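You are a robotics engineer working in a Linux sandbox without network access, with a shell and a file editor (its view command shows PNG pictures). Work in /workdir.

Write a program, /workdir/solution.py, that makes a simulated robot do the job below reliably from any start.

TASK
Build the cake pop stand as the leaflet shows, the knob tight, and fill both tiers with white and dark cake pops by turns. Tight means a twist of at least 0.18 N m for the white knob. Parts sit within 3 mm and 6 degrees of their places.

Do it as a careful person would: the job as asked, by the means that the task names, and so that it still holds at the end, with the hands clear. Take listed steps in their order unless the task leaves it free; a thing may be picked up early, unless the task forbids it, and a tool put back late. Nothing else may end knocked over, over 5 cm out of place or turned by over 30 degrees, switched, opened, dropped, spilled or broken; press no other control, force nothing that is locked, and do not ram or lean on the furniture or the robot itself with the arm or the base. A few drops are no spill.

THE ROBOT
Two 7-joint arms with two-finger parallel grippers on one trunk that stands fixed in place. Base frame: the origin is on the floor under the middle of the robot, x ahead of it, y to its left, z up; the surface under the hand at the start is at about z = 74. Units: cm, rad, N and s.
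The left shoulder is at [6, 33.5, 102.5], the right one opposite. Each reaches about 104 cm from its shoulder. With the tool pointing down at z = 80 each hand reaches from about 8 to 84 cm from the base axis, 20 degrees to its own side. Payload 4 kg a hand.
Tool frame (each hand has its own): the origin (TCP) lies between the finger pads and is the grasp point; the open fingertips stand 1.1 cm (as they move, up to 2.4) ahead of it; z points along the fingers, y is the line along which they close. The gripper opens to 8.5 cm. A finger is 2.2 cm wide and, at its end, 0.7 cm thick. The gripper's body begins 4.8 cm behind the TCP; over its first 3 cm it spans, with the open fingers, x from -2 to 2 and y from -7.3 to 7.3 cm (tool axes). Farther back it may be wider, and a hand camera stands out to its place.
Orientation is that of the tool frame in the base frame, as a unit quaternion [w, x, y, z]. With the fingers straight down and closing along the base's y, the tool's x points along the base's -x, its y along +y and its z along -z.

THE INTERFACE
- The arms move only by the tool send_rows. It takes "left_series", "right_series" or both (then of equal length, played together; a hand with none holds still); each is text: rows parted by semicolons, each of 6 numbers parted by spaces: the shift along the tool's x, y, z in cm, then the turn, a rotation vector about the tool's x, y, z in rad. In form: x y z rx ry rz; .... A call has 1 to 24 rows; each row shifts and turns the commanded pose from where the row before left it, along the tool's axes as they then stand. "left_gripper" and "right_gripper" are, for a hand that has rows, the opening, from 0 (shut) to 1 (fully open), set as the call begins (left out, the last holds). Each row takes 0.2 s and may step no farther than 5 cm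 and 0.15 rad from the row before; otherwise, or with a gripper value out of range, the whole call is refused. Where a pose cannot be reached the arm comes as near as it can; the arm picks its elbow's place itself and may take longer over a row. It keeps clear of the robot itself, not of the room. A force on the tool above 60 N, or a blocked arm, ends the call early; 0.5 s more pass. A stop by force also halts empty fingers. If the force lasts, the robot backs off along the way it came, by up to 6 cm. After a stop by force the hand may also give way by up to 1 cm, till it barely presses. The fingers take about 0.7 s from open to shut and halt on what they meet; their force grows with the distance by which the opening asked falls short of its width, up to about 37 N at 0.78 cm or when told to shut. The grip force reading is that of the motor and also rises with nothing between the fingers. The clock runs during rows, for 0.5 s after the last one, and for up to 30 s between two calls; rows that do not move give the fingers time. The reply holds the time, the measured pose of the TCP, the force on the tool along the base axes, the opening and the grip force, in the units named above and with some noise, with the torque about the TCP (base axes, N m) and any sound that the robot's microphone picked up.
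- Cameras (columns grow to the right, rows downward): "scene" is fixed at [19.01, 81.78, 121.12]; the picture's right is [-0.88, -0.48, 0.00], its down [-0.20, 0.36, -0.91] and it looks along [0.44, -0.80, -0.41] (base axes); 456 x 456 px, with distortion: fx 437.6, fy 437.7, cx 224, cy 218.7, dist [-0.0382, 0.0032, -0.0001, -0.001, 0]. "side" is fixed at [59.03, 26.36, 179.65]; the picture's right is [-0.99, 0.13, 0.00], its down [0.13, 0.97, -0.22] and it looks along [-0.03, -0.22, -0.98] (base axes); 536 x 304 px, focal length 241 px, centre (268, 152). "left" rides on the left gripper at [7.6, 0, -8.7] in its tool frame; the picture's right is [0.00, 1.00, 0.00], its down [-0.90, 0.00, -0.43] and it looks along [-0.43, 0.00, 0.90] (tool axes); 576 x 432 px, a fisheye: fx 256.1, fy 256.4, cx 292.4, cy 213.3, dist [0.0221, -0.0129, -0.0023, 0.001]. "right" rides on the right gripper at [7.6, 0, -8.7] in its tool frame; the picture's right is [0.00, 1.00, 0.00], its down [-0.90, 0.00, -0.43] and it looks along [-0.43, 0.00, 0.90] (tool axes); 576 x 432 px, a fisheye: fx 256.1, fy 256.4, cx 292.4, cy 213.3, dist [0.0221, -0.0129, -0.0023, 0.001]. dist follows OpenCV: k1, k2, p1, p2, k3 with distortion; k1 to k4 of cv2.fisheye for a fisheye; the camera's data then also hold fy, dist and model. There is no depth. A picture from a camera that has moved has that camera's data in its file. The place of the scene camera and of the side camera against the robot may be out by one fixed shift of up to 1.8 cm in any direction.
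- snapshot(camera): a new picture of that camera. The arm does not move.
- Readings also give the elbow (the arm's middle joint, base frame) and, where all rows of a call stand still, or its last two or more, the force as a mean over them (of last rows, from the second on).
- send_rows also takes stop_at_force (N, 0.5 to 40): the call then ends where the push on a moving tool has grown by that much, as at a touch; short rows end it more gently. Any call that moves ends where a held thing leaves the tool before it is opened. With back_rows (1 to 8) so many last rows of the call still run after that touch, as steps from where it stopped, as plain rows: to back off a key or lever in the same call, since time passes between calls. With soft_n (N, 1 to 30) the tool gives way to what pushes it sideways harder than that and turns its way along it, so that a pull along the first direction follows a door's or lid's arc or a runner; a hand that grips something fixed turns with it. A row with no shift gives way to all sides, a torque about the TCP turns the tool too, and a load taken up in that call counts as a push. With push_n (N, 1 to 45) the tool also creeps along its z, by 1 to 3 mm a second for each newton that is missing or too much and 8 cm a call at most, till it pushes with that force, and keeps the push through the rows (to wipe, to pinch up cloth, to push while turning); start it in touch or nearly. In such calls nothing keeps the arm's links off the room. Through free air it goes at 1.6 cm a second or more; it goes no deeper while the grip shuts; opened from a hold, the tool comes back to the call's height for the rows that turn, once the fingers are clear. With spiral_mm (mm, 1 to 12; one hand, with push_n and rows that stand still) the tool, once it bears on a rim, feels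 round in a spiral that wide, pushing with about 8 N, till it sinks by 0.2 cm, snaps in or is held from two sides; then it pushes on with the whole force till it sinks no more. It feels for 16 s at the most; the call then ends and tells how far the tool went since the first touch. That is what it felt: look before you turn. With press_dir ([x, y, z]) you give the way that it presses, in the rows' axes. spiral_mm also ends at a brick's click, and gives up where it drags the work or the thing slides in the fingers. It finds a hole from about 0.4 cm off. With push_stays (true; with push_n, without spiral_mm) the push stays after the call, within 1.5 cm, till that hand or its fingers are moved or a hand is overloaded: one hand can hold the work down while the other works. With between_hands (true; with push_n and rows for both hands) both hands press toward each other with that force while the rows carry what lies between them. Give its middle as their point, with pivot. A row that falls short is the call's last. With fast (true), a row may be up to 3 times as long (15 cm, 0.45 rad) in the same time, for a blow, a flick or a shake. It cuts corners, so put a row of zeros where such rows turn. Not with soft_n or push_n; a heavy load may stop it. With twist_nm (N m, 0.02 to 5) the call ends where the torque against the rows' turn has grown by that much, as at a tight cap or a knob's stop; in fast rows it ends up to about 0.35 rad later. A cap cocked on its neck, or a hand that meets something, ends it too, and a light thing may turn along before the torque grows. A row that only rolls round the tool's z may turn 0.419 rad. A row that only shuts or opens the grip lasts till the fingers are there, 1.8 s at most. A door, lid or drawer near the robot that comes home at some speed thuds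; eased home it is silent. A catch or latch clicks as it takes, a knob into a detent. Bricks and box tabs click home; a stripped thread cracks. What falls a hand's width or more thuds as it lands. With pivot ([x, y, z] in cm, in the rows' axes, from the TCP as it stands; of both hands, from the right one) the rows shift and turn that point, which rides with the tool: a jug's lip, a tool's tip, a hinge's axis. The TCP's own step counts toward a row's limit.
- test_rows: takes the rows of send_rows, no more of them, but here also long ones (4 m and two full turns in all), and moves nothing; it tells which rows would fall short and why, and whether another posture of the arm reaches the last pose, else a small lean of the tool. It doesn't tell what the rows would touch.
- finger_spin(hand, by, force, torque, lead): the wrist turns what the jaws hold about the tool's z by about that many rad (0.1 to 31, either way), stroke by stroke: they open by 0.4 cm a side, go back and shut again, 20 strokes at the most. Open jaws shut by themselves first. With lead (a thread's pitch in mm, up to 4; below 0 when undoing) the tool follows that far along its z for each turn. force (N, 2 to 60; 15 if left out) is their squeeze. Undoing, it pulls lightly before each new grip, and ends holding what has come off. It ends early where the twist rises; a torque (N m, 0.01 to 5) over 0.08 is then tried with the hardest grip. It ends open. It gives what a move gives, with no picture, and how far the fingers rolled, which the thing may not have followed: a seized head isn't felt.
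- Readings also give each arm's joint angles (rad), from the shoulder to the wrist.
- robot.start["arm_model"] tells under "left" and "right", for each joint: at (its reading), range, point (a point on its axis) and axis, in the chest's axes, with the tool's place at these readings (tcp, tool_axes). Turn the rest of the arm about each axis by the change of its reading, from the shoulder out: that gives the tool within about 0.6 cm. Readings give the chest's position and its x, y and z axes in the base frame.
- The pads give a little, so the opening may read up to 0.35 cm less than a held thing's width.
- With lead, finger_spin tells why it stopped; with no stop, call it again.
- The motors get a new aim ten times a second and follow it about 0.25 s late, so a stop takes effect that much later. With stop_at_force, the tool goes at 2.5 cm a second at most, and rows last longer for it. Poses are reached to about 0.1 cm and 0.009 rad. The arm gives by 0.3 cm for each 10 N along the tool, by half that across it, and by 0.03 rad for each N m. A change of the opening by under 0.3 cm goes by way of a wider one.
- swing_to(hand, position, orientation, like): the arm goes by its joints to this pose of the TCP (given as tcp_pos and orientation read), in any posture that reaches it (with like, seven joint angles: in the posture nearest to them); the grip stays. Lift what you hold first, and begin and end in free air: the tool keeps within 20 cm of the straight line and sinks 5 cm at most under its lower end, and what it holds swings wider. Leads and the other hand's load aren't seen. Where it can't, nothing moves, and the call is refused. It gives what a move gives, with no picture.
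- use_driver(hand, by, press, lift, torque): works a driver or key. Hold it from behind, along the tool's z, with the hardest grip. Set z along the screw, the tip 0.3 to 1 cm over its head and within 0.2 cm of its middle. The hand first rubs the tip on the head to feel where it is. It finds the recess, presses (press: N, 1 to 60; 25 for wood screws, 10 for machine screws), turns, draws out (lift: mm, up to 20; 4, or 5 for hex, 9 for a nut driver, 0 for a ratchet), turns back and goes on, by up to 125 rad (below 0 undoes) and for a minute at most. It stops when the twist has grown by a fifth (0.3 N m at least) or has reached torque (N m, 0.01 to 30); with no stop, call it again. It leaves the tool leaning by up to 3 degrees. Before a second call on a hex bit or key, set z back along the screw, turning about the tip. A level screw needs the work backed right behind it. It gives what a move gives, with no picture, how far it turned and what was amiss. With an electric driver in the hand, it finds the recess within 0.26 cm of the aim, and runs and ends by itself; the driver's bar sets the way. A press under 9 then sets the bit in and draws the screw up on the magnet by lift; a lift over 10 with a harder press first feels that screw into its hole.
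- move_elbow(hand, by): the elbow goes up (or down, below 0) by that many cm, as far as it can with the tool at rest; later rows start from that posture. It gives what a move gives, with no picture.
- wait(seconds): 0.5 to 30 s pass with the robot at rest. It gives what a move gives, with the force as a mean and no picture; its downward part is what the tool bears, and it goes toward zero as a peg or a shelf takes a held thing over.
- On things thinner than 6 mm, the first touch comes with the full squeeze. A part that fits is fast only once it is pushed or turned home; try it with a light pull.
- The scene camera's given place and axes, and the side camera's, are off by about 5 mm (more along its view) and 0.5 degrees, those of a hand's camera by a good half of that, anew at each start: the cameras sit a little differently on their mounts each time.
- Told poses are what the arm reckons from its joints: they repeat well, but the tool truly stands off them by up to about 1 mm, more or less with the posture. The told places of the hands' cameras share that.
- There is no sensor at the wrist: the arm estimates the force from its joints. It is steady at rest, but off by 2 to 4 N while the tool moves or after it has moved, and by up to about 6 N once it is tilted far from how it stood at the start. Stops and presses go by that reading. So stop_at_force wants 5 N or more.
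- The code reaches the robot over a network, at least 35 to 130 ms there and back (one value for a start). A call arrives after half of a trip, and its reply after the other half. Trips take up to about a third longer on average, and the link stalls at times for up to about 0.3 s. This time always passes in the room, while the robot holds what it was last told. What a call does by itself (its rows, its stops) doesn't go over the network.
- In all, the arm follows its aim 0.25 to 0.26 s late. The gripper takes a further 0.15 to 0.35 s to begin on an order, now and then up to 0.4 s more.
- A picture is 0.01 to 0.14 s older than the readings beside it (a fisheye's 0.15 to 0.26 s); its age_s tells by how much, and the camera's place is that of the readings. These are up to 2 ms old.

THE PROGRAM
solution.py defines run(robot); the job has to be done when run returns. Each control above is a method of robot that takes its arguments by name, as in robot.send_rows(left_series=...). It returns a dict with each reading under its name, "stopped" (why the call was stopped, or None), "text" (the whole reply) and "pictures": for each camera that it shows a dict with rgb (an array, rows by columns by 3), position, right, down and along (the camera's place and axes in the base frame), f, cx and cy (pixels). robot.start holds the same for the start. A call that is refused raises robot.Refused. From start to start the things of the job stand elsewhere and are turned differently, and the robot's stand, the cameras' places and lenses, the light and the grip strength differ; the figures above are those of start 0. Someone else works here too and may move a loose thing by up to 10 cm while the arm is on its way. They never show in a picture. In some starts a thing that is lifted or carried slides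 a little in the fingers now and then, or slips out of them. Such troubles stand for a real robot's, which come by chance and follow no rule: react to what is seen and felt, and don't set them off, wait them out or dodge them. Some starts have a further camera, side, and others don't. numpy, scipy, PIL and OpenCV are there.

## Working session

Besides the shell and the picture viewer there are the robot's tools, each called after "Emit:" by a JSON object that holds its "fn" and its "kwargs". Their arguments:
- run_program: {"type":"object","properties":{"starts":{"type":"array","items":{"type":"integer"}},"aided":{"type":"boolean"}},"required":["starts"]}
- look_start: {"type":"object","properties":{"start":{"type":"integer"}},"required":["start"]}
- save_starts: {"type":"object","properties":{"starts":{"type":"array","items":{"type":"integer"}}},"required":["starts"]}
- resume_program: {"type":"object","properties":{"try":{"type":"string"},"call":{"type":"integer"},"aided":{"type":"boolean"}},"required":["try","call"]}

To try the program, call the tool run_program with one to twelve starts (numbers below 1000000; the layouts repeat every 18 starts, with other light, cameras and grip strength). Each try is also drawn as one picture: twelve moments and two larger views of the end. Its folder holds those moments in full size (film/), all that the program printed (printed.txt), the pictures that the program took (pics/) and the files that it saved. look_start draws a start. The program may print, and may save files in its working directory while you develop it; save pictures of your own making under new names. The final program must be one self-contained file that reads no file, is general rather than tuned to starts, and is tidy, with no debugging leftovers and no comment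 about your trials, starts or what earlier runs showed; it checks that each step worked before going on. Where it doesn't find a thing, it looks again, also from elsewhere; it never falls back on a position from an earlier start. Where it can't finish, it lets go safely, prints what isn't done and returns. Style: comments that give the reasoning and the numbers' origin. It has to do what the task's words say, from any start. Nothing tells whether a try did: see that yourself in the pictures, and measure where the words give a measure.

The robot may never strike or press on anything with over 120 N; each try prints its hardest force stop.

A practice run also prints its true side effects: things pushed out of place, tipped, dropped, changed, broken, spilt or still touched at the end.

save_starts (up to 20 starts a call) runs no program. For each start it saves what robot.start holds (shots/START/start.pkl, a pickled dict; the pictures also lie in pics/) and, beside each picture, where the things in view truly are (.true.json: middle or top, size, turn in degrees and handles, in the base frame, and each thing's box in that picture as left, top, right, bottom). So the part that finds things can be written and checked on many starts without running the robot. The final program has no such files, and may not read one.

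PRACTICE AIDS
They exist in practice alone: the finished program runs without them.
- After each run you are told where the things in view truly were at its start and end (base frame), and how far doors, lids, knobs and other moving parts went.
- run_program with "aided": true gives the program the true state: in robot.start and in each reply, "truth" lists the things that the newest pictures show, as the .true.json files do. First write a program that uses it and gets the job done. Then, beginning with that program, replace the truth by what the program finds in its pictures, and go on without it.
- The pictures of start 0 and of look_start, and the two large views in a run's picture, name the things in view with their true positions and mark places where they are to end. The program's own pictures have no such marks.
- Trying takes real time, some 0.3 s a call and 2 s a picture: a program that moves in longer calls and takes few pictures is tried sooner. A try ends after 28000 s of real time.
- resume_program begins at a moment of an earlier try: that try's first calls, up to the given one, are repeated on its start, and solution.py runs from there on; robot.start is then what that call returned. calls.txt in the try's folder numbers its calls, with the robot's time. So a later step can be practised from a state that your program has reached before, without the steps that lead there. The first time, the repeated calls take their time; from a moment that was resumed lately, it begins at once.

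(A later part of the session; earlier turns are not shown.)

View /workdir/v/f.png

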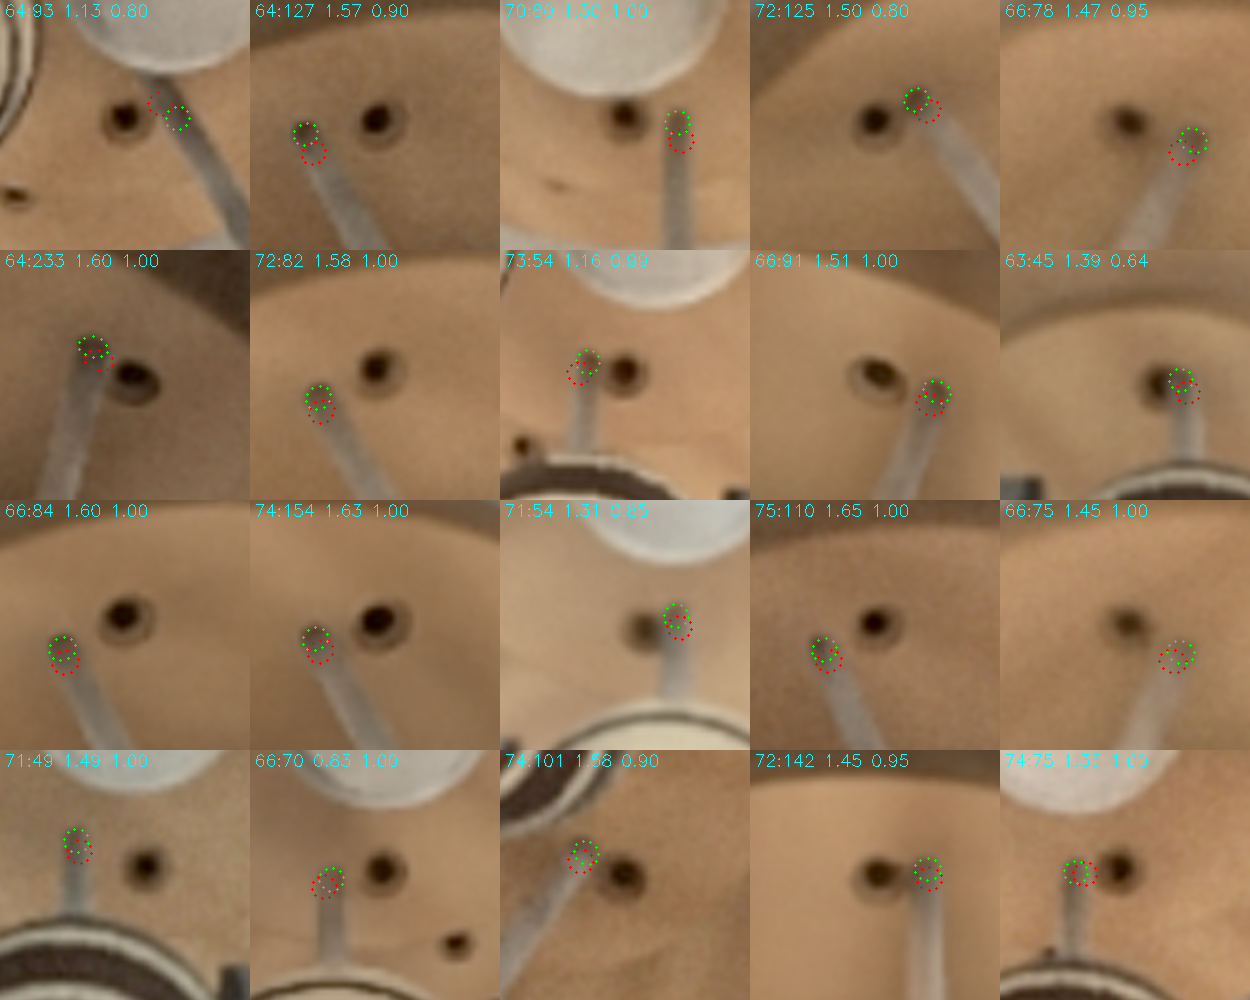

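```bash
cd /workdir && wc -l src/*.py && cat build.sh && cat src/j_job.py
```

```text
    80 src/a_base.py
    56 src/b_gripper.py
   245 src/c_view.py
   331 src/d_things.py
    74 src/dev_rec.py
   105 src/e_world.py
   468 src/g_find.py
   219 src/h_arm.py
   369 src/i_plan.py
   648 src/j_job.py
  2595 total
#!/bin/bash
# usage: build.sh [extra files]  -> solution.py
cat src/[a-y]_*.py "$@" > solution.py; python3 -m py_compile solution.py


# ------------------------------------------------------------------ the job

# Where each hand looks from, as x, y to its own side, z and forward lean.  With a lean of
# CAMERA_TILT the camera looks straight down.  All are above the finished stand.
LOOKOUTS = [(42, 38, 100, 0), (42, 12, 100, 0), (71, 12, 97, CAMERA_TILT), (71, 38, 97, CAMERA_TILT),
            (49, 38, 97, CAMERA_TILT), (49, 12, 97, CAMERA_TILT)]
TOUCH = 9.0             # N; the force reading is off by up to 4 N while the tool moves
KNOB_OPENING = 4.7      # 0.9 cm to spare on each side of the knob
THREAD_PITCH = 1.25     # mm, that of an M8 rod
KNOB_ENTRY = 0.38       # the knob goes this far onto the rod before the threads meet
FIRST_WIND = 2.35       # rad: what the wrist can turn in one go from the middle of its range
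TIGHT = 0.25            # N m: the 0.18 asked for, and twice the error of a mean of twelve readings
HARDEST_GRIP = 32.0     # N; the pads slip at 0.01 N m for each N, and from 0.45 N m on the held foot turns too
# Where a stick tries for its hole, in cm along the camera's view and across it.  It finds
# the hole from 0.25 cm off, and a picture errs most along the view.
PECKS = [(0, 0), (0.4, 0), (-0.4, 0), (0.2, 0.35), (0.2, -0.35), (-0.2, 0.35), (-0.2, -0.35),
         (0.8, 0), (-0.8, 0), (0.6, 0.35), (0.6, -0.35), (-0.6, 0.35), (-0.6, -0.35), (0, 0.7), (0, -0.7)]
MOST_MOVES = 70         # the job takes 14, and one more for each thing that has to be taken anew
MOST_TROUBLES = 14
MOST_MISHAPS = 3        # with one thing in hand; then it is put down, to be taken anew


class Job:
    def __init__(self, robot):
        self.robot, self.world = robot, World()
        self.arms = [Arm(robot, side) for side in ('left', 'right')]
        self.arms[0].other, self.arms[1].other = self.arms[::-1]
        self.calibrated = False
        self.surveyed = False       # nothing has been touched since the last survey
        self.doubt = True           # it has to look round before the next move
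        self.troubles = 0
        self.mishaps = 0            # troubles with the thing that is now in hand
        self.tier_slack = 0.045     # rad by which the tier may stand askew; each try to turn it adds a little

    def holder(self):
        return next((arm for arm in self.arms if arm.held), None)

    # -------------------------------------------------------------- getting about

    def go(self, arm, pose):
        arm.aim = pose
        legs = route(arm, pose, self.world.obstacles() + [OtherHand(arm.other)])
        # Every third pose makes a row, and a repeated one keeps the arm from cutting the corner.
        arm.follow([leg[i] for leg in legs for i in [*range(3, len(leg), 3), -1, -1]][:-1])
        if legs and arm.pose.misses(legs[-1][-1], 0.5, 0.04):
            raise Trouble(f'the {arm.side} arm fell short')

    def go_home(self, arm):
        if arm.pose.misses(arm.home, 1.0, 0.1):
            try:
                self.go(arm, arm.home)
            except Trouble:
                # A swing sinks by up to 5 cm, so it begins that far above the finished stand.
                height = max(arm.home.tcp[2] + arm.overhang / 2, arm.pose.tcp[2])
                arm.feel(arm.within_reach(Pose(at_height(arm.pose.tcp, height), arm.pose.axes)), 20, 2.0)
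        if arm.pose.misses(arm.home, 1.0, 0.1) or abs(arm.joints - EASY_JOINTS).max() > 1.5:
            arm.swing_home()

    # -------------------------------------------------------------- looking

    def lookout(self, arm, x, y, z, lean):
        self.go(arm, arm.within_reach(Pose([x, y, z + arm.overhang], leaning([0, -lean, 0], np.pi))))
        view = arm.look()
        if arm.held:
            hide_thing(view, arm.load)
        return view

    def calibrate(self, arm, views):
        """The pads at two openings tell where the camera sits on the hand."""
        self.go(arm, Pose([49, 25 * arm.sign, 97], arm.pose.axes))
        arm.grip(3.0)
        arm.mount = fit_mount([views[0], views[-1], arm.look()]).values
        for view in views:
            view.set_mount(arm.mount)

    def look_round(self):
        views, foot = [], self.world.foot
        for arm in sorted(self.arms, key=lambda arm: not arm.pose.misses(arm.home, 1.0, 0.1)):
            self.go_home(arm.other)
            self.go_home(arm)
            if not arm.held:
                arm.grip(OPEN)
            places = [(x, y * arm.sign, z, lean) for x, y, z, lean in LOOKOUTS]
            if 'knob' in self.world.built:
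                # The pops on the stand hide each other, except from nearly straight above.
                places += [(foot.middle[0] - CAMERA_PLACE[0] + dx, foot.middle[1] + 4 * arm.sign, 104, 0) for dx in (4, -4)]
            own = [self.lookout(arm, *place) for place in places]
            if not self.calibrated:
                self.calibrate(arm, own)
            views += own
        self.calibrated = True
        return views

    def note(self, part):
        """A part that has been seen counts as built if it sits on the rod as the leaflet shows."""
        world = self.world
        done = world.on_rod(part) and part.kind != 'knob'
        if done and part.kind == 'tier':
            askew = wrap(bearing(part.spoke) - world.foot.yaw - world.tier_turn, TAU / 4)
            print('   askew %.1f' % np.degrees(askew))
            done, self.tier_slack = abs(askew) < self.tier_slack, self.tier_slack + 0.012
            world.tier_turn += askew * done
        if done:
            world.built.append(part.kind)
        else:
            world.things.append(part)

    def survey(self):
        """Finds everything anew."""
        views, world = self.look_round(), self.world
        foot, block, tier, leaflet = find_wood(views)
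        if not foot:
            raise Trouble('the foot is not in sight')
        planted = [(hole.owner, hole.index) for hole in world.holes() if world.filled(hole)] if world.foot else []
        # The foot looks the same every 60 degrees, but the colours of its holes don't.
        yaw = world.foot.yaw + wrap(foot.yaw - world.foot.yaw, TAU / 6) if world.foot else foot.yaw
        world.foot, world.block, world.leaflet = Foot(*foot.middle[:2], yaw), block, leaflet or world.leaflet
        world.tray, world.cup, world.things = find_tray(views), find_cup(views) or world.cup, []
        in_hand = [arm.held.kind for arm in self.arms if arm.held]
        loose = [kind for kind in PARTS if kind not in world.built + in_hand]
        for kind in sorted(loose, key=lambda kind: kind != 'tier'):
            part = tier if kind == 'tier' else find_part(kind, views, world)
            if kind == world.next_part():
                # A part that slipped out of the fingers may have gone down the rod by itself.
                part = find_on_rod(kind, views, world) or part
            if part:
                self.note(part)
        if 'tier' in world.built:
            face = world.foot.centre(TIER_TOP)
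            hole = hole_pattern_yaw(near_views(views, face), face, TIER_HOLE_RING, 4)
            world.tier_turn += wrap(hole - world.foot.yaw - world.tier_turn, TAU / 4)
        world.things += find_pops(views, world)
        hidden = [standing_in(hole, hole.colour) for hole in world.holes()
                  if (hole.owner, hole.index) in planted and not world.pop_in(hole)]
        print('   hidden', [(pop.origin, still_stands(pop, views)) for pop in hidden])
        world.things += [pop for pop in hidden if still_stands(pop, views)]
        print('   survey', world.foot.values.round(2), '%.0f' % np.degrees(world.tier_turn), world.built, ' '.join(t.kind[:3] + ('' if not world.hole_of(t) else ':' + world.hole_of(t).owner[0]) for t in world.things))
        self.surveyed = True

    def look_at_load(self, arm):
        """A picture in which the held thing has been measured and then masked."""
        view = arm.look()
        load = sight_held(arm, view)
        if not load:
            kind = arm.held.kind
            if arm.opening < 1:     # a stick is too thin for the opening to tell whether it is there
                arm.held = None
            raise Trouble(f'the {NAMES[kind]} does not show in the fingers')
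        arm.load = load.is_pop and arm.width > 1 and sight_stick(load, view, self.world) or load
        hide_thing(view, arm.load)
        return view

    def sight_foot(self, view):
        foot = sight_slab(self.world.foot, view, self.world)
        if not foot:
            raise Trouble('the foot is not where it was')
        self.world.foot = foot

    # -------------------------------------------------------------- taking

    def reach(self, move):
        """Puts the open fingers round a thing; returns it as last seen, or None if the move has to be planned anew."""
        arm, world, thing, pose = move.arm, self.world, move.thing, move.pose
        if arm.opening < move.width + move.spare:
            self.go(arm, pose.backed(HOVER))
            arm.grip(move.width + move.spare)
        else:
            arm.grip(move.width + move.spare)
            self.go(arm, pose.backed(HOVER))
        self.surveyed = False
        for distance in (1.5, 0.0):
            seen = resight(thing, arm.look(), world)
            if not seen or angle_between(seen.axis, thing.axis) > 0.2:
                arm.follow([pose.backed(HOVER)], 1.0)
                if not seen:
                    raise Trouble(f'the {NAMES[thing.kind]} is not where it was')
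                world.things[world.things.index(move.thing)] = seen
                return None
            rotation = turn(UP * wrap(bearing(seen.axis) - bearing(thing.axis)) * (not thing.upright))
            pose, thing = Pose(seen.origin + rotation @ (pose.tcp - thing.origin), rotation @ pose.axes), seen
            arm.follow([pose.backed(4.5 if distance else 1.5)], 1.0)
            if arm.feel(pose.backed(distance), TOUCH):
                arm.follow([pose.backed(HOVER)], 1.0)
                raise Trouble(f'the fingers met something on the way to the {NAMES[thing.kind]}')
        return thing

    def take(self, move):
        """Tells whether the thing is in hand."""
        arm, world = move.arm, self.world
        self.go_home(arm.other)
        thing = self.reach(move)
        if not thing:
            return False
        arm.grip(0.0)
        print('   opening', arm.opening)
        # The pads give by up to 0.35 cm.
        if not -0.45 < arm.opening - move.width < 0.3:
            closed = arm.opening
            arm.grip(move.width + move.spare)
            arm.follow([arm.pose.backed(4.0)], 1.0)
            raise Trouble(f'the fingers closed to {closed:.1f} cm on the {NAMES[thing.kind]}')
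        rise = rise_of(thing, world)
        world.things.remove(move.thing)
        # The fingers have centred it.
        gripped = thing.at((arm.pose.tcp - thing.origin) @ thing.axis * (move.width < 1))
        sideways = arm.pose.axes[:, 1]
        arm.load, arm.width = thing.moved(np.eye(3), sideways * ((arm.pose.tcp - gripped) @ sideways)), move.width
        self.mishaps = 0
        if not world.on_rod(thing):
            arm.follow([arm.pose.shifted(rise * UP)], 0.8)
        return True

    # -------------------------------------------------------------- putting

    def stance(self, arm, goal):
        """The best pose in which to leave the held thing at the goal."""
        stances = Stances(self.world, [arm], goal, Holds.of(arm), False)
        if not np.isfinite(stances.costs.min()):
            raise Trouble(f'the {NAMES[goal.kind]} does not fit its place as it is held')
        return stances.pose(0, 0)[0]

    def bring(self, arm, goal):
        """To just above the goal; returns a picture from there in which the held thing has been measured."""
        for _ in range(3):
            self.go(arm, self.stance(arm, goal).shifted(rise_of(goal, self.world) * UP))
            before, view = arm.load, self.look_at_load(arm)
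            if angle_between(before.axis, arm.load.axis) < 0.12 and norm(before.origin - arm.load.origin) < 0.5:
                return view
        raise Trouble(f'the {NAMES[goal.kind]} keeps shifting in the fingers')

    def sink(self, arm, floor, slack):
        """Straight down, to `slack` past the floor at most; returns how far above the floor the held thing ends."""
        drop = arm.load.end[2] - floor + slack
        touched = arm.feel(arm.pose.shifted(-drop * UP), TOUCH, max(drop / 20, 0.2))
        print('   sink %.2f' % (arm.load.end[2] - floor), touched, arm.force)
        return arm.load.end[2] - floor

    def release(self, arm, thing):
        """Lets go, backs off and looks whether the thing has stayed."""
        arm.let_go(arm.width + RELEASE)
        arm.follow([arm.pose.backed(4.0)], 1.0)
        seen = resight(thing, arm.look(), self.world)
        if not seen:
            raise Trouble(f'the {NAMES[thing.kind]} did not stay where it was put')
        return seen

    def lay(self, arm, goal):
        """The held thing onto the table.  It comes down slowly from high enough for a stick that hangs."""
        self.go(arm, self.stance(arm, goal).shifted(STICK_LENGTH * UP))
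        arm.load = sight_held(arm, arm.look()) or arm.load
        place = arm.aimed(as_let_go(goal))
        if not arm.feel(place.shifted(1.5 * UP), TOUCH, 0.5):
            arm.feel(place, TOUCH, 0.25)
        self.world.things.append(self.release(arm, goal))

    def sight_mouth(self, arm, hole):
        """Measures the held stick and a hole; returns the hole's mouth.

        The stick would hide the hole, so its tip goes beside it.  Seen in one picture and so
        close together, the two share the camera's errors.  What remains is the tip's distance
        from the camera, and that is known too once the tip touches the wood.
        """
        world, sides = self.world, heading(np.arange(12) * TAU / 12)
        poses, obstacles = arm.tip_at(hole.mouth).shifted(1.15 * sides), world.obstacles()
        room = gripper_gaps(poses.shifted(0.5 * UP), gripper_boxes(arm.opening), obstacles, arm.held).min(1)
        in_view = view_gaps(poses, hole.mouth + 1.15 * sides, obstacles)
        nearer = sides @ unit((arm.pose.camera - arm.load.end) * [1, 1, 0])
        off_the_wood = world.room(hole.mouth + 1.8 * sides - 0.3 * UP) > 0
        costs = 3 * off_the_wood + np.maximum(2 * nearer, -0.4 * nearer) - 3 * np.minimum(room, 0.5) - np.minimum(in_view, 1)
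        beside = poses[costs.argmin()]
        arm.follow([beside.shifted(1.8 * UP)], 0.6)
        touched = arm.feel(beside.shifted(0.9 * UP), TOUCH) or arm.feel(beside.shifted(-1.4 * UP), 7, 0.12)
        view = self.look_at_load(arm)
< truncated lines 291-346 >
...)
        return not touched

    def feel_round(self, arm):
        """A held part that bears on the rod's tip, or jams on it, is worked loose in a spiral."""
        r = arm.send(still(4), push_n=8, spiral_mm=4, press_dir=arm.held.axis.tolist())
        print('   spiral %.2f' % (ROD_TOP - arm.load.end[2]), r, arm.force)

    def lift_off_rod(self, arm):
        arm.feel(arm.pose.shifted((ROD_TOP + 1.4 - arm.load.end[2]) * UP), 20, 0.5)

    def leave_on_rod(self, arm):
        """The tier rolls in the fingers on its way down the rod, so it is turned once more on its seat."""
        seat = self.world.seat(arm.held.kind)
        if seat.kind == 'tier':
            tier = sight_held(arm, arm.look()) or arm.load
            rotation = turn(UP * wrap(bearing(seat.spoke) - bearing(tier.spoke), TAU / 4))
            print('   turn tier %.1f' % np.degrees(turn_vector(rotation)[2]))
            arm.follow(list(glide(arm.pose, arm.pose.turned(rotation, seat.origin)))[1:])
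        self.note(self.release(arm, seat))

    def stack(self, arm):
        """The held part down the rod to its seat."""
        kind = arm.held.kind
        stuck = not self.onto_rod(arm, 1.0)
        for _ in range(4):
            if stuck:
                self.feel_round(arm)
            stuck = self.sink(arm, SEATS[kind], 0.05) > 0.4
            if not stuck:
                return self.leave_on_rod(arm)
        self.lift_off_rod(arm)
        raise Trouble(f'the {NAMES[kind]} does not go down the rod')

    # -------------------------------------------------------------- the knob

    def hold_foot(self, arm):
        pose, cost = pressing_pose(self.world, arm)
        if not np.isfinite(cost):
            raise Trouble(f'the {arm.side} hand has no room to hold the foot')
        arm.grip(0.0)
        self.go(arm, pose.backed(HOVER))
        arm.follow([pose.backed(1.0).shifted(0.3 * UP), pose.shifted(0.7 * UP)], 1.0)
        if not arm.feel(pose.shifted(-0.7 * UP), 6, 0.2):
            arm.follow([pose.backed(HOVER)], 1.0)
            raise Trouble('the foot is not where it was')
        arm.send(still(6), push_n=25, push_stays=True, press_dir=(-UP @ arm.pose.axes).tolist())
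        print('   press', (arm.pose.tcp - pose.tcp).round(2), arm.force)

    def start_thread(self, arm):
        """The held knob onto the rod, and far enough round that a light pull no longer lifts it."""
        def wind(angle, **options):
            arm.send([[0, 0, 0, *angle / 17 * arm.held.axis]] * 17, pivot=arm.held.origin.tolist(), **options)

        self.onto_rod(arm, KNOB_ENTRY)
        for _ in range(2):
            wind(FIRST_WIND, push_n=6, press_dir=arm.held.axis.tolist())
            pressed = arm.pose
            arm.feel(pressed.shifted(0.7 * UP), TOUCH, 0.15)
            print('   pulled %.2f rose %.2f' % (ROD_TOP - arm.load.end[2], arm.pose.tcp[2] - pressed.tcp[2]), arm.force)
            if arm.pose.tcp[2] < pressed.tcp[2] + 0.25:
                knob = Thing('knob', self.world.foot.centre(ROD_TOP - KNOB_ENTRY + PARTS['knob'][1]))
                self.world.things.append(self.release(arm, knob))
                return
            wind(-FIRST_WIND)
            self.feel_round(arm)
        self.lift_off_rod(arm)
        raise Trouble('the knob does not catch the thread')

    def spin(self, arm, grasp):
        """Spins the knob till it resists: it has 5.7 turns to go.  The fingers end open, back at the grasp."""
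        for _ in range(4):
            stopped = arm.take(self.robot.finger_spin(hand=arm.side, by=12, force=20, torque=0.3, lead=THREAD_PITCH))
            print('   spin', stopped, arm.joints[6])
            if stopped:
                break
        arm.grip(KNOB_OPENING)
        arm.roll(-arm.joints[6])
        arm.follow([grasp], 0.5)

    def knob_height(self, arm, grasp):
        """How far the knob stands above its seat, felt with shut fingers on its top."""
        seated = Pose(at_height(grasp.tcp, SEATS['knob'] + PARTS['knob'][1] + fingertip(0)), grasp.axes)
        arm.follow([seated.shifted(1.5 * UP)], 1.0)
        arm.grip(0.0)
        arm.feel(seated.shifted(-0.7 * UP), 6, 0.12)
        height = arm.pose.tcp[2] - seated.tcp[2]
        arm.follow([seated.shifted(1.5 * UP)], 1.0)
        arm.grip(KNOB_OPENING)
        print('   knob height %.2f' % height)
        if arm.feel(grasp, TOUCH):
            raise Trouble('the fingers met something on the way to the knob')
        return height

    def wrench(self, arm):
        """Turns the seated knob on till the pads slip, stroke after stroke; returns the twist that it bears.

        One reading of the twist is off by 0.08 N m, so it takes the mean of twelve, less
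        that of as many with open fingers.  With a weak grip each new stroke gains a little.
        """
        def stroke(opening):
            arm.grip(opening)
            if not 2 * PARTS['knob'][0] - 0.6 < arm.opening:
                raise Trouble('the knob is no longer between the fingers')
            readings = []
            for _ in range(4):
                arm.roll(0.3)
                readings.append(-arm.moment @ arm.pose.ahead)
            arm.grip(KNOB_OPENING)
            arm.roll(-1.2)
            return np.mean(readings)

        # The fingers' force grows with how far the opening asked falls short, over 0.78 cm.
        arm.grip(0.0)
        tight = arm.opening - 0.78 * HARDEST_GRIP / arm.squeeze if arm.squeeze > HARDEST_GRIP else 0.0
        print('   squeeze', arm.squeeze, tight)
        arm.grip(KNOB_OPENING)
        arm.roll(-0.6)
        idle, twists = np.mean([stroke(KNOB_OPENING) for _ in range(3)]), []
        while len(twists) < 4 or len(twists) < 12 and np.mean(twists[-3:]) < TIGHT:
            twists.append(stroke(tight) - idle)
        print('   twists', np.array(twists))
        return np.mean(twists[-max(3, len(twists) // 2):])

    def tighten(self, arm):
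        """Screws the knob on the rod down to its seat."""
        world = self.world
        knob = next(filter(world.on_rod, world.things))
        stances = Stances(world, [arm], knob, HOLDS['knob'], True)
        move = Move(stances, stances)
        if not np.isfinite(move.cost) or not self.reach(move):
            raise Trouble(f'the {arm.side} hand cannot get at the knob')
        # With their tips 0.8 cm above its seat, the pads hold the knob's bulge all the way down.
        grasp = Pose(at_height(arm.pose.tcp, SEATS['knob'] + 0.8 + fingertip(move.width)), arm.pose.axes)
        try:
            arm.feel(grasp, TOUCH)
            for _ in range(3):
                self.spin(arm, grasp)
                if self.knob_height(arm, grasp) < 0.35:
                    twist = self.wrench(arm)
                    print(f'The knob bears a twist of {twist:.2f} N m.')
                    # A knob that runs free takes about 0.05 N m.
                    if twist > 0.12:
                        break
            else:
                raise Trouble('the knob does not get down and tight')
        finally:
            arm.grip(KNOB_OPENING)
            arm.follow([grasp.backed(5.0)], 1.0)
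        world.things.remove(knob)
        world.built.append('knob')

    def screw_on(self, arm):
        """The stand would turn along with the knob, so the other hand holds it down."""
        helper = arm.other
        self.surveyed = False
        self.go_home(arm)
        self.hold_foot(helper)
        try:
            if arm.held:
                self.start_thread(arm)
            self.tighten(arm)
        finally:
            # Its aim lies 0.8 cm deeper than it stands, for the push.
            lifted = helper.pose.shifted(2.2 * UP)
            helper.follow([lifted, lifted, lifted.backed(HOVER)], 0.8)
        self.go_home(arm)

    # -------------------------------------------------------------- what comes next

    def put(self, arm, goal):
        self.go_home(arm.other)
        self.surveyed = False
        hole = self.world.hole_of(goal)
        if hole:
            self.plant(arm, hole)
        elif not self.world.on_rod(goal):
            self.lay(arm, goal)
        elif goal.kind == 'knob':
            self.screw_on(arm)
        else:
            self.stack(arm)

    def wanted(self):
        """The places that the leaflet's next step fills."""
        world = self.world
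        if world.next_part():
            return [world.seat(world.next_part())]
        holes = [hole for hole in world.holes() if hole.colour and not world.filled(hole)]
        # The far holes go first, so that no hand has to reach over a pop that it has set.
        return [standing_in(hole, hole.colour) for hole in sorted(holes, key=lambda hole: -hole.mouth[0])
                if hole.owner == holes[0].owner and not world.pop_in(hole)]

    def goal_for(self, arm, rest):
        """Where the thing that is still in hand after a trouble can go: its place, or else the table."""
        def easiest(goals):
            costs = [Stances(self.world, [arm], goal, Holds.of(arm), False).costs.min() for goal in goals]
            return goals[np.argmin(costs)] if np.isfinite(min(costs, default=np.inf)) else None

        kind, places = arm.held.kind, [place for place in rests(self.world, arm.load) if not self.world.hole_of(place)]
        goal = easiest([goal for goal in self.wanted() if goal.kind == kind and arm.width > 1 and not rest]) or easiest(places)
        # A stick that is held too steeply to lie gives way once its tip is on the table.
        for pitch in np.radians([30, 42, 54]):
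            if not goal and arm.held.is_pop and arm.width > 1:
                arm.held, self.mishaps = Thing(kind, arm.held.origin, [np.sin(pitch), 0, np.cos(pitch)]), MOST_MISHAPS
                goal = easiest(places)
        if not goal:
            raise Trouble(f'there is no place for the {NAMES[kind]}')
        return goal

    def set_aside(self, thing):
        return relay(self.world, self.arms, Stances(self.world, self.arms, thing, HOLDS[thing.kind], True), None)[0]

    def next_move(self):
        world, goals = self.world, self.wanted()
        spare = [thing for thing in world.things if not (world.hole_of(thing) and world.filled(world.hole_of(thing)))]
        # What lies on the stand, or stands in a wrong hole, would be in the way.
        stand = [world.foot] + [world.seat(kind) for kind in world.built]
        for thing in spare:
            points = thing.beads()[:, :3]
            if points[:, 2].max() > FOOT_TOP and min(solid.gap(points).min() for solid in stand) < 0.8:
                move = self.set_aside(thing)
                if move:
                    return move
        for goal in goals:
            things = [thing for thing in spare if thing.kind == goal.kind]
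            move = things and plan(world, self.arms, things, goal)
            if move:
                return move
        # What is needed can't be got at, or the way to its place is blocked, so something has to make room.
        needed = [thing for thing in spare if thing.kind in [goal.kind for goal in goals]]
        neighbours = [other for other in spare for thing in needed
                      if other is not thing and other.gap(thing.beads()[:, :3]).min() < 5]
        near_foot = [thing for thing in spare if needed and world.foot.gap(at_height(thing.origin, TABLE)) < 8]
        return next(filter(None, map(self.set_aside, neighbours + near_foot)), None)

    def step(self):
        """One move; tells whether there was any to make."""
        world, arm = self.world, self.holder()
        unfinished = next(filter(world.on_rod, world.things), None)
        if arm:
            self.put(arm, self.goal_for(arm, self.mishaps >= MOST_MISHAPS))
        elif unfinished:
            stances = Stances(world, self.arms, unfinished, HOLDS[unfinished.kind], True)
            move = Move(stances, stances)
            if not np.isfinite(move.cost):
                return False
            if unfinished.kind == 'knob':
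                self.screw_on(move.arm)
            elif self.take(move):
                self.leave_on_rod(move.arm)
        else:
            move = self.next_move()
            if not move:
                return False
            u = move.dbg[0]
            print(move.thing.kind, move.thing.origin.round(1), '->', move.goal.origin.round(1), move.arm.side, 'pitch %.0f yaw %.0f style %d cost %.1f' % (np.degrees(np.arctan2(u[0], u[2])), np.degrees(np.arcsin(u[1])), move.dbg[1], move.cost))
            if self.take(move):
                self.put(move.arm, move.goal)
        return True

    @contextlib.contextmanager
    def guarded(self):
        """Tells of a trouble and goes on; later plans shun the pose at which it came."""
        try:
            yield
        except (Trouble, self.robot.Refused) as trouble:
            print(f'Trouble: {trouble}.')
            self.troubles, self.mishaps, self.doubt = self.troubles + 1, self.mishaps + 1, True
            for arm in self.arms:
                if arm.aim and arm.aim is not arm.home:
                    arm.shunned.append(arm.aim)

    def work(self):
        """Move by move.  After a trouble, and before it believes that nothing is left to do, it looks round."""
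        for arm in self.arms:
            with self.guarded():
                arm.swing_home()
        for _ in range(MOST_MOVES):
            with self.guarded():
                if self.doubt:
                    self.survey()
                self.doubt = not self.step()
                if self.doubt and self.surveyed:
                    break
            if self.troubles > MOST_TROUBLES:
                break

    def set_down(self, arm):
        """The last resort: with the fingers down over free table, and lower till something touches."""
        self.go_home(arm)
        spot = free_spots(self.world, arm.load)[0]
        self.go(arm, arm.within_reach(Pose(at_height(spot, arm.home.tcp[2]), arm.home.axes)))
        arm.feel(Pose(at_height(arm.pose.tcp, TABLE), arm.pose.axes), TOUCH, 0.5)
        arm.let_go(arm.width + RELEASE)
        arm.follow([arm.pose.backed(HOVER)], 1.0)

    def finish(self):
        """Puts down what is still in hand, takes the hands away and tells what isn't done."""
        world = self.world
        for put_down in (lambda arm: self.put(arm, self.goal_for(arm, True)), self.set_down):
            if self.holder():
                with self.guarded():
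                    put_down(self.holder())
        for arm in self.arms:
            with self.guarded():
                self.go_home(arm)
        undone = [f'the {NAMES[kind]}' for kind in PARTS if kind not in world.built]
        if world.foot:
            undone += [f'a {NAMES[hole.colour]} in the {hole.owner}' for hole in world.holes()
                       if hole.colour and not world.filled(hole)]
        print('Not done: ' + ', '.join(undone) + '.' if undone else 'The stand is built and filled.')


def run(robot):
    job = Job(robot)
    job.work()
    job.finish()
```

```bash
cd /workdir && sed -n 278,350p src/j_job.py; cat src/a_base.py src/b_gripper.py
```

```text
        if touched:
            arm.load = arm.load.moved(np.eye(3), sight * sunk / sight[2])
        arm.follow([arm.pose.shifted((0.6 if touched else 2.2) * UP)], 0.5)
        mouth = sight_hole(hole, view)
        return hole.mouth if mouth is None else mouth

    def peck(self, arm, mouth, depth, pecks):
        """Lowers the stick at a hole's mouth, and then round it; tells whether it has gone home."""
        onward = unit((arm.load.end - arm.pose.camera) * [1, 1, 0])
        poses = arm.tip_at(mouth + 0.5 * UP).shifted(np.array(pecks) @ [onward, np.cross(UP, onward)])
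        room = gripper_gaps(poses, gripper_boxes(arm.opening), self.world.obstacles()).min(1)
        for pose in poses[room > min(room[0], 0.2) - 0.1]:
            arm.follow([pose], 0.5)
            short = self.sink(arm, mouth[2] - depth, 0.9)
            if 0.45 < short < depth - 0.6:
                # It is in the hole, and what stopped it was friction.
                short = self.sink(arm, mouth[2] - depth, 0.9)
            if abs(short) < 0.55:
                return True
            arm.follow([arm.pose.shifted((depth - short + 0.5) * UP)], 0.6)
            if abs(short - depth) > 0.6:
                break       # it met neither the wood nor the hole's bottom, so it isn't held as thought
        return False

    def plant(self, arm, hole):
        """The held pop into a hole."""
        world, kind = self.world, arm.held.kind
        view = self.bring(arm, standing_in(hole, kind))
        if hole.colour:
            self.sight_foot(view)
        else:
            world.block = sight_slab(world.block, view, world) or world.block
        hole = next(other for other in world.holes() if (other.owner, other.index) == (hole.owner, hole.index))
        for count in (3, 7, len(PECKS)):
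            if self.peck(arm, self.sight_mouth(arm, hole), hole.depth, PECKS[:count]):
                world.things.append(self.release(arm, standing_in(hole, kind)))
                return
        arm.follow([arm.pose.shifted(1.5 * UP)], 0.6)
        self.mishaps = MOST_MISHAPS
        raise Trouble(f'the stick does not go into the hole in the {hole.owner}')

    def onto_rod(self, arm, entry):
        """The held part over the rod's tip, by `entry` cm if nothing stops it."""
        kind = arm.held.kind

        def at_depth(depth):
            return arm.aimed(self.world.seat(kind).moved(np.eye(3), (ROD_TOP - depth - SEATS[kind]) * UP))

        self.sight_foot(self.bring(arm, self.world.seat(kind)))
        arm.follow([at_depth(-0.8)], 0.5)
        self.sight_foot(self.look_at_load(arm))
        arm.follow([at_depth(-0.4)], 0.5)
        touched = arm.feel(at_depth(entry + 0.1), TOUCH, 0.2)
        print('   entry %.2f' % (ROD_TOP - arm.load.end[2]), touched, arm.force)
        return not touched

    def feel_round(self, arm):
        """A held part that bears on the rod's tip, or jams on it, is worked loose in a spiral."""
        r = arm.send(still(4), push_n=8, spiral_mm=4, press_dir=arm.held.axis.tolist())
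        print('   spiral %.2f' % (ROD_TOP - arm.load.end[2]), r, arm.force)

    def lift_off_rod(self, arm):
        arm.feel(arm.pose.shifted((ROD_TOP + 1.4 - arm.load.end[2]) * UP), 20, 0.5)

    def leave_on_rod(self, arm):
        """The tier rolls in the fingers on its way down the rod, so it is turned once more on its seat."""
        seat = self.world.seat(arm.held.kind)
        if seat.kind == 'tier':
            tier = sight_held(arm, arm.look()) or arm.load
            rotation = turn(UP * wrap(bearing(seat.spoke) - bearing(tier.spoke), TAU / 4))
            print('   turn tier %.1f' % np.degrees(turn_vector(rotation)[2]))
            arm.follow(list(glide(arm.pose, arm.pose.turned(rotation, seat.origin)))[1:])
        self.note(self.release(arm, seat))
import contextlib
import itertools

import cv2
import numpy as np
from scipy import ndimage
from scipy.spatial.transform import Rotation

UP = np.array([0.0, 0.0, 1.0])
DOWN = np.diag([-1.0, 1.0, -1.0])       # tool axes with the fingers straight down
TAU = 2 * np.pi


class Trouble(Exception):
    """A step didn't go as planned; the text tells what was seen or felt."""


def unit(v):
    v = np.asarray(v, float)
    return v / (np.linalg.norm(v, axis=-1, keepdims=True) + 1e-12)


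def norm(v):
    return np.linalg.norm(v, axis=-1)


def dot(a, b):
    return np.sum(a * b, -1)


def turn(vector):
    shape = np.shape(vector)
    return Rotation.from_rotvec(np.array(vector, float).reshape(-1, 3)).as_matrix().reshape(shape + (3,))


def turn_vector(matrix):
    return Rotation.from_matrix(matrix).as_rotvec()


def wrap(angle, period=TAU):
    return (angle + period / 2) % period - period / 2


def heading(angle):
    angle = np.asarray(angle, float)
    return np.stack([np.cos(angle), np.sin(angle), np.zeros_like(angle)], -1)


def bearing(v):
    v = np.asarray(v, float)
    return np.arctan2(v[..., 1], v[..., 0])


def angle_between(a, b):
    return np.arccos(np.clip(dot(unit(a), unit(b)), -1, 1))


def shortest_turn(a, b):
    """The smallest rotation that takes direction a to direction b."""
    return turn(unit(np.cross(a, b)) * angle_between(a, b)[..., None])


def across(axis):
    """Two unit vectors square to the axis and to each other."""
    first = unit(np.cross(axis, [0.0, 1.0, 0.0] if abs(axis[1]) < 0.9 else [1.0, 0.0, 0.0]))
    return first, np.cross(axis, first)


def at_height(p, z):
    return np.array([p[0], p[1], z], float)


def level_patch(half, step):
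    """A level square grid of points round the origin."""
    steps = np.arange(-half, half + step / 2, step)
    return np.stack(np.meshgrid(steps, steps, [0.0]), -1)[:, :, 0]


def ramp(value, zero, one):
    return np.clip((value - zero) / (one - zero), 0, 1)


# ------------------------------------------------------------------ the gripper

OPEN = 8.5
PAD_HALF_WIDTH = 1.1
PAD_THICKNESS = 0.75
CAMERA_PLACE = np.array([7.6, 0.0, -8.7])
CAMERA_TILT = 0.4443            # the camera looks along (-0.43, 0, 0.90) of the tool
CAMERA_AXES = turn([0, -CAMERA_TILT, 0]) @ turn([0, 0, np.pi / 2])


def fingertip(opening):
    """How far the fingertips stand ahead of the TCP: they swing forward as they shut."""
    return float(np.interp(opening, [1.5, 3.0, 4.5, 6.5, OPEN], [2.4, 2.35, 2.14, 1.7, 1.06]))


def finger_boxes(opening):
    """Corners (low, high) in tool axes of boxes round the pads, their backs and the links."""
    half, tip = opening / 2, fingertip(opening)
    one = np.array([
        [[-PAD_HALF_WIDTH, half, tip - 3.75], [PAD_HALF_WIDTH, half + PAD_THICKNESS, tip]],
        [[-0.9, half + PAD_THICKNESS, tip - 3.75], [0.9, half + 1.25, tip - 0.6]],
        [[-1.5, half, tip - 5.2], [1.5, half + 1.8, tip - 3.7]],
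        [[-1.5, half, tip - 5.2], [1.5, half + 3.3, tip - 4.1]],
        [[-1.9, min(half, 2.5), -9.5], [1.9, max(6.8, half + 3.2), tip - 5.0]]])
    other = np.sort(one * [1, -1, 1], axis=1)
    palm = [[[-2.0, -4.0, -10.0], [2.0, 4.0, -4.8]]]
    return np.concatenate([one, other, palm])


# What lies behind the palm: the base, its cable box, the camera, the camera's holder
# and the wrist, whose centre is 31 cm behind the TCP.
BODY_BOXES = np.array([
    [[-3.9, -3.9, -14.0], [3.9, 3.9, -7.0]],
    [[-5.3, -2.0, -12.4], [-3.0, 2.0, -8.2]],
    [[4.0, -1.5, -12.5], [10.2, 1.5, -8.2]],
    [[3.7, -4.7, -16.5], [8.0, 4.7, -14.0]],
    [[-4.5, -4.5, -36.0], [4.5, 4.5, -14.0]]])


def gripper_boxes(opening):
    """The fingers, and the body with 0.5 cm to spare for its cables and screws."""
    return np.concatenate([finger_boxes(opening), BODY_BOXES + [[-0.5], [0.5]]])


def box_corners(box):
    return np.array(list(itertools.product(*box.T)))


def box_edges(box, spacing):
    """Points along the twelve edges of a box."""
    corners = box_corners(box)
    return np.concatenate([
        np.linspace(a, b, int(norm(b - a) / spacing) + 2)
        for a, b in itertools.combinations(corners, 2) if np.count_nonzero(a != b) == 1])
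```

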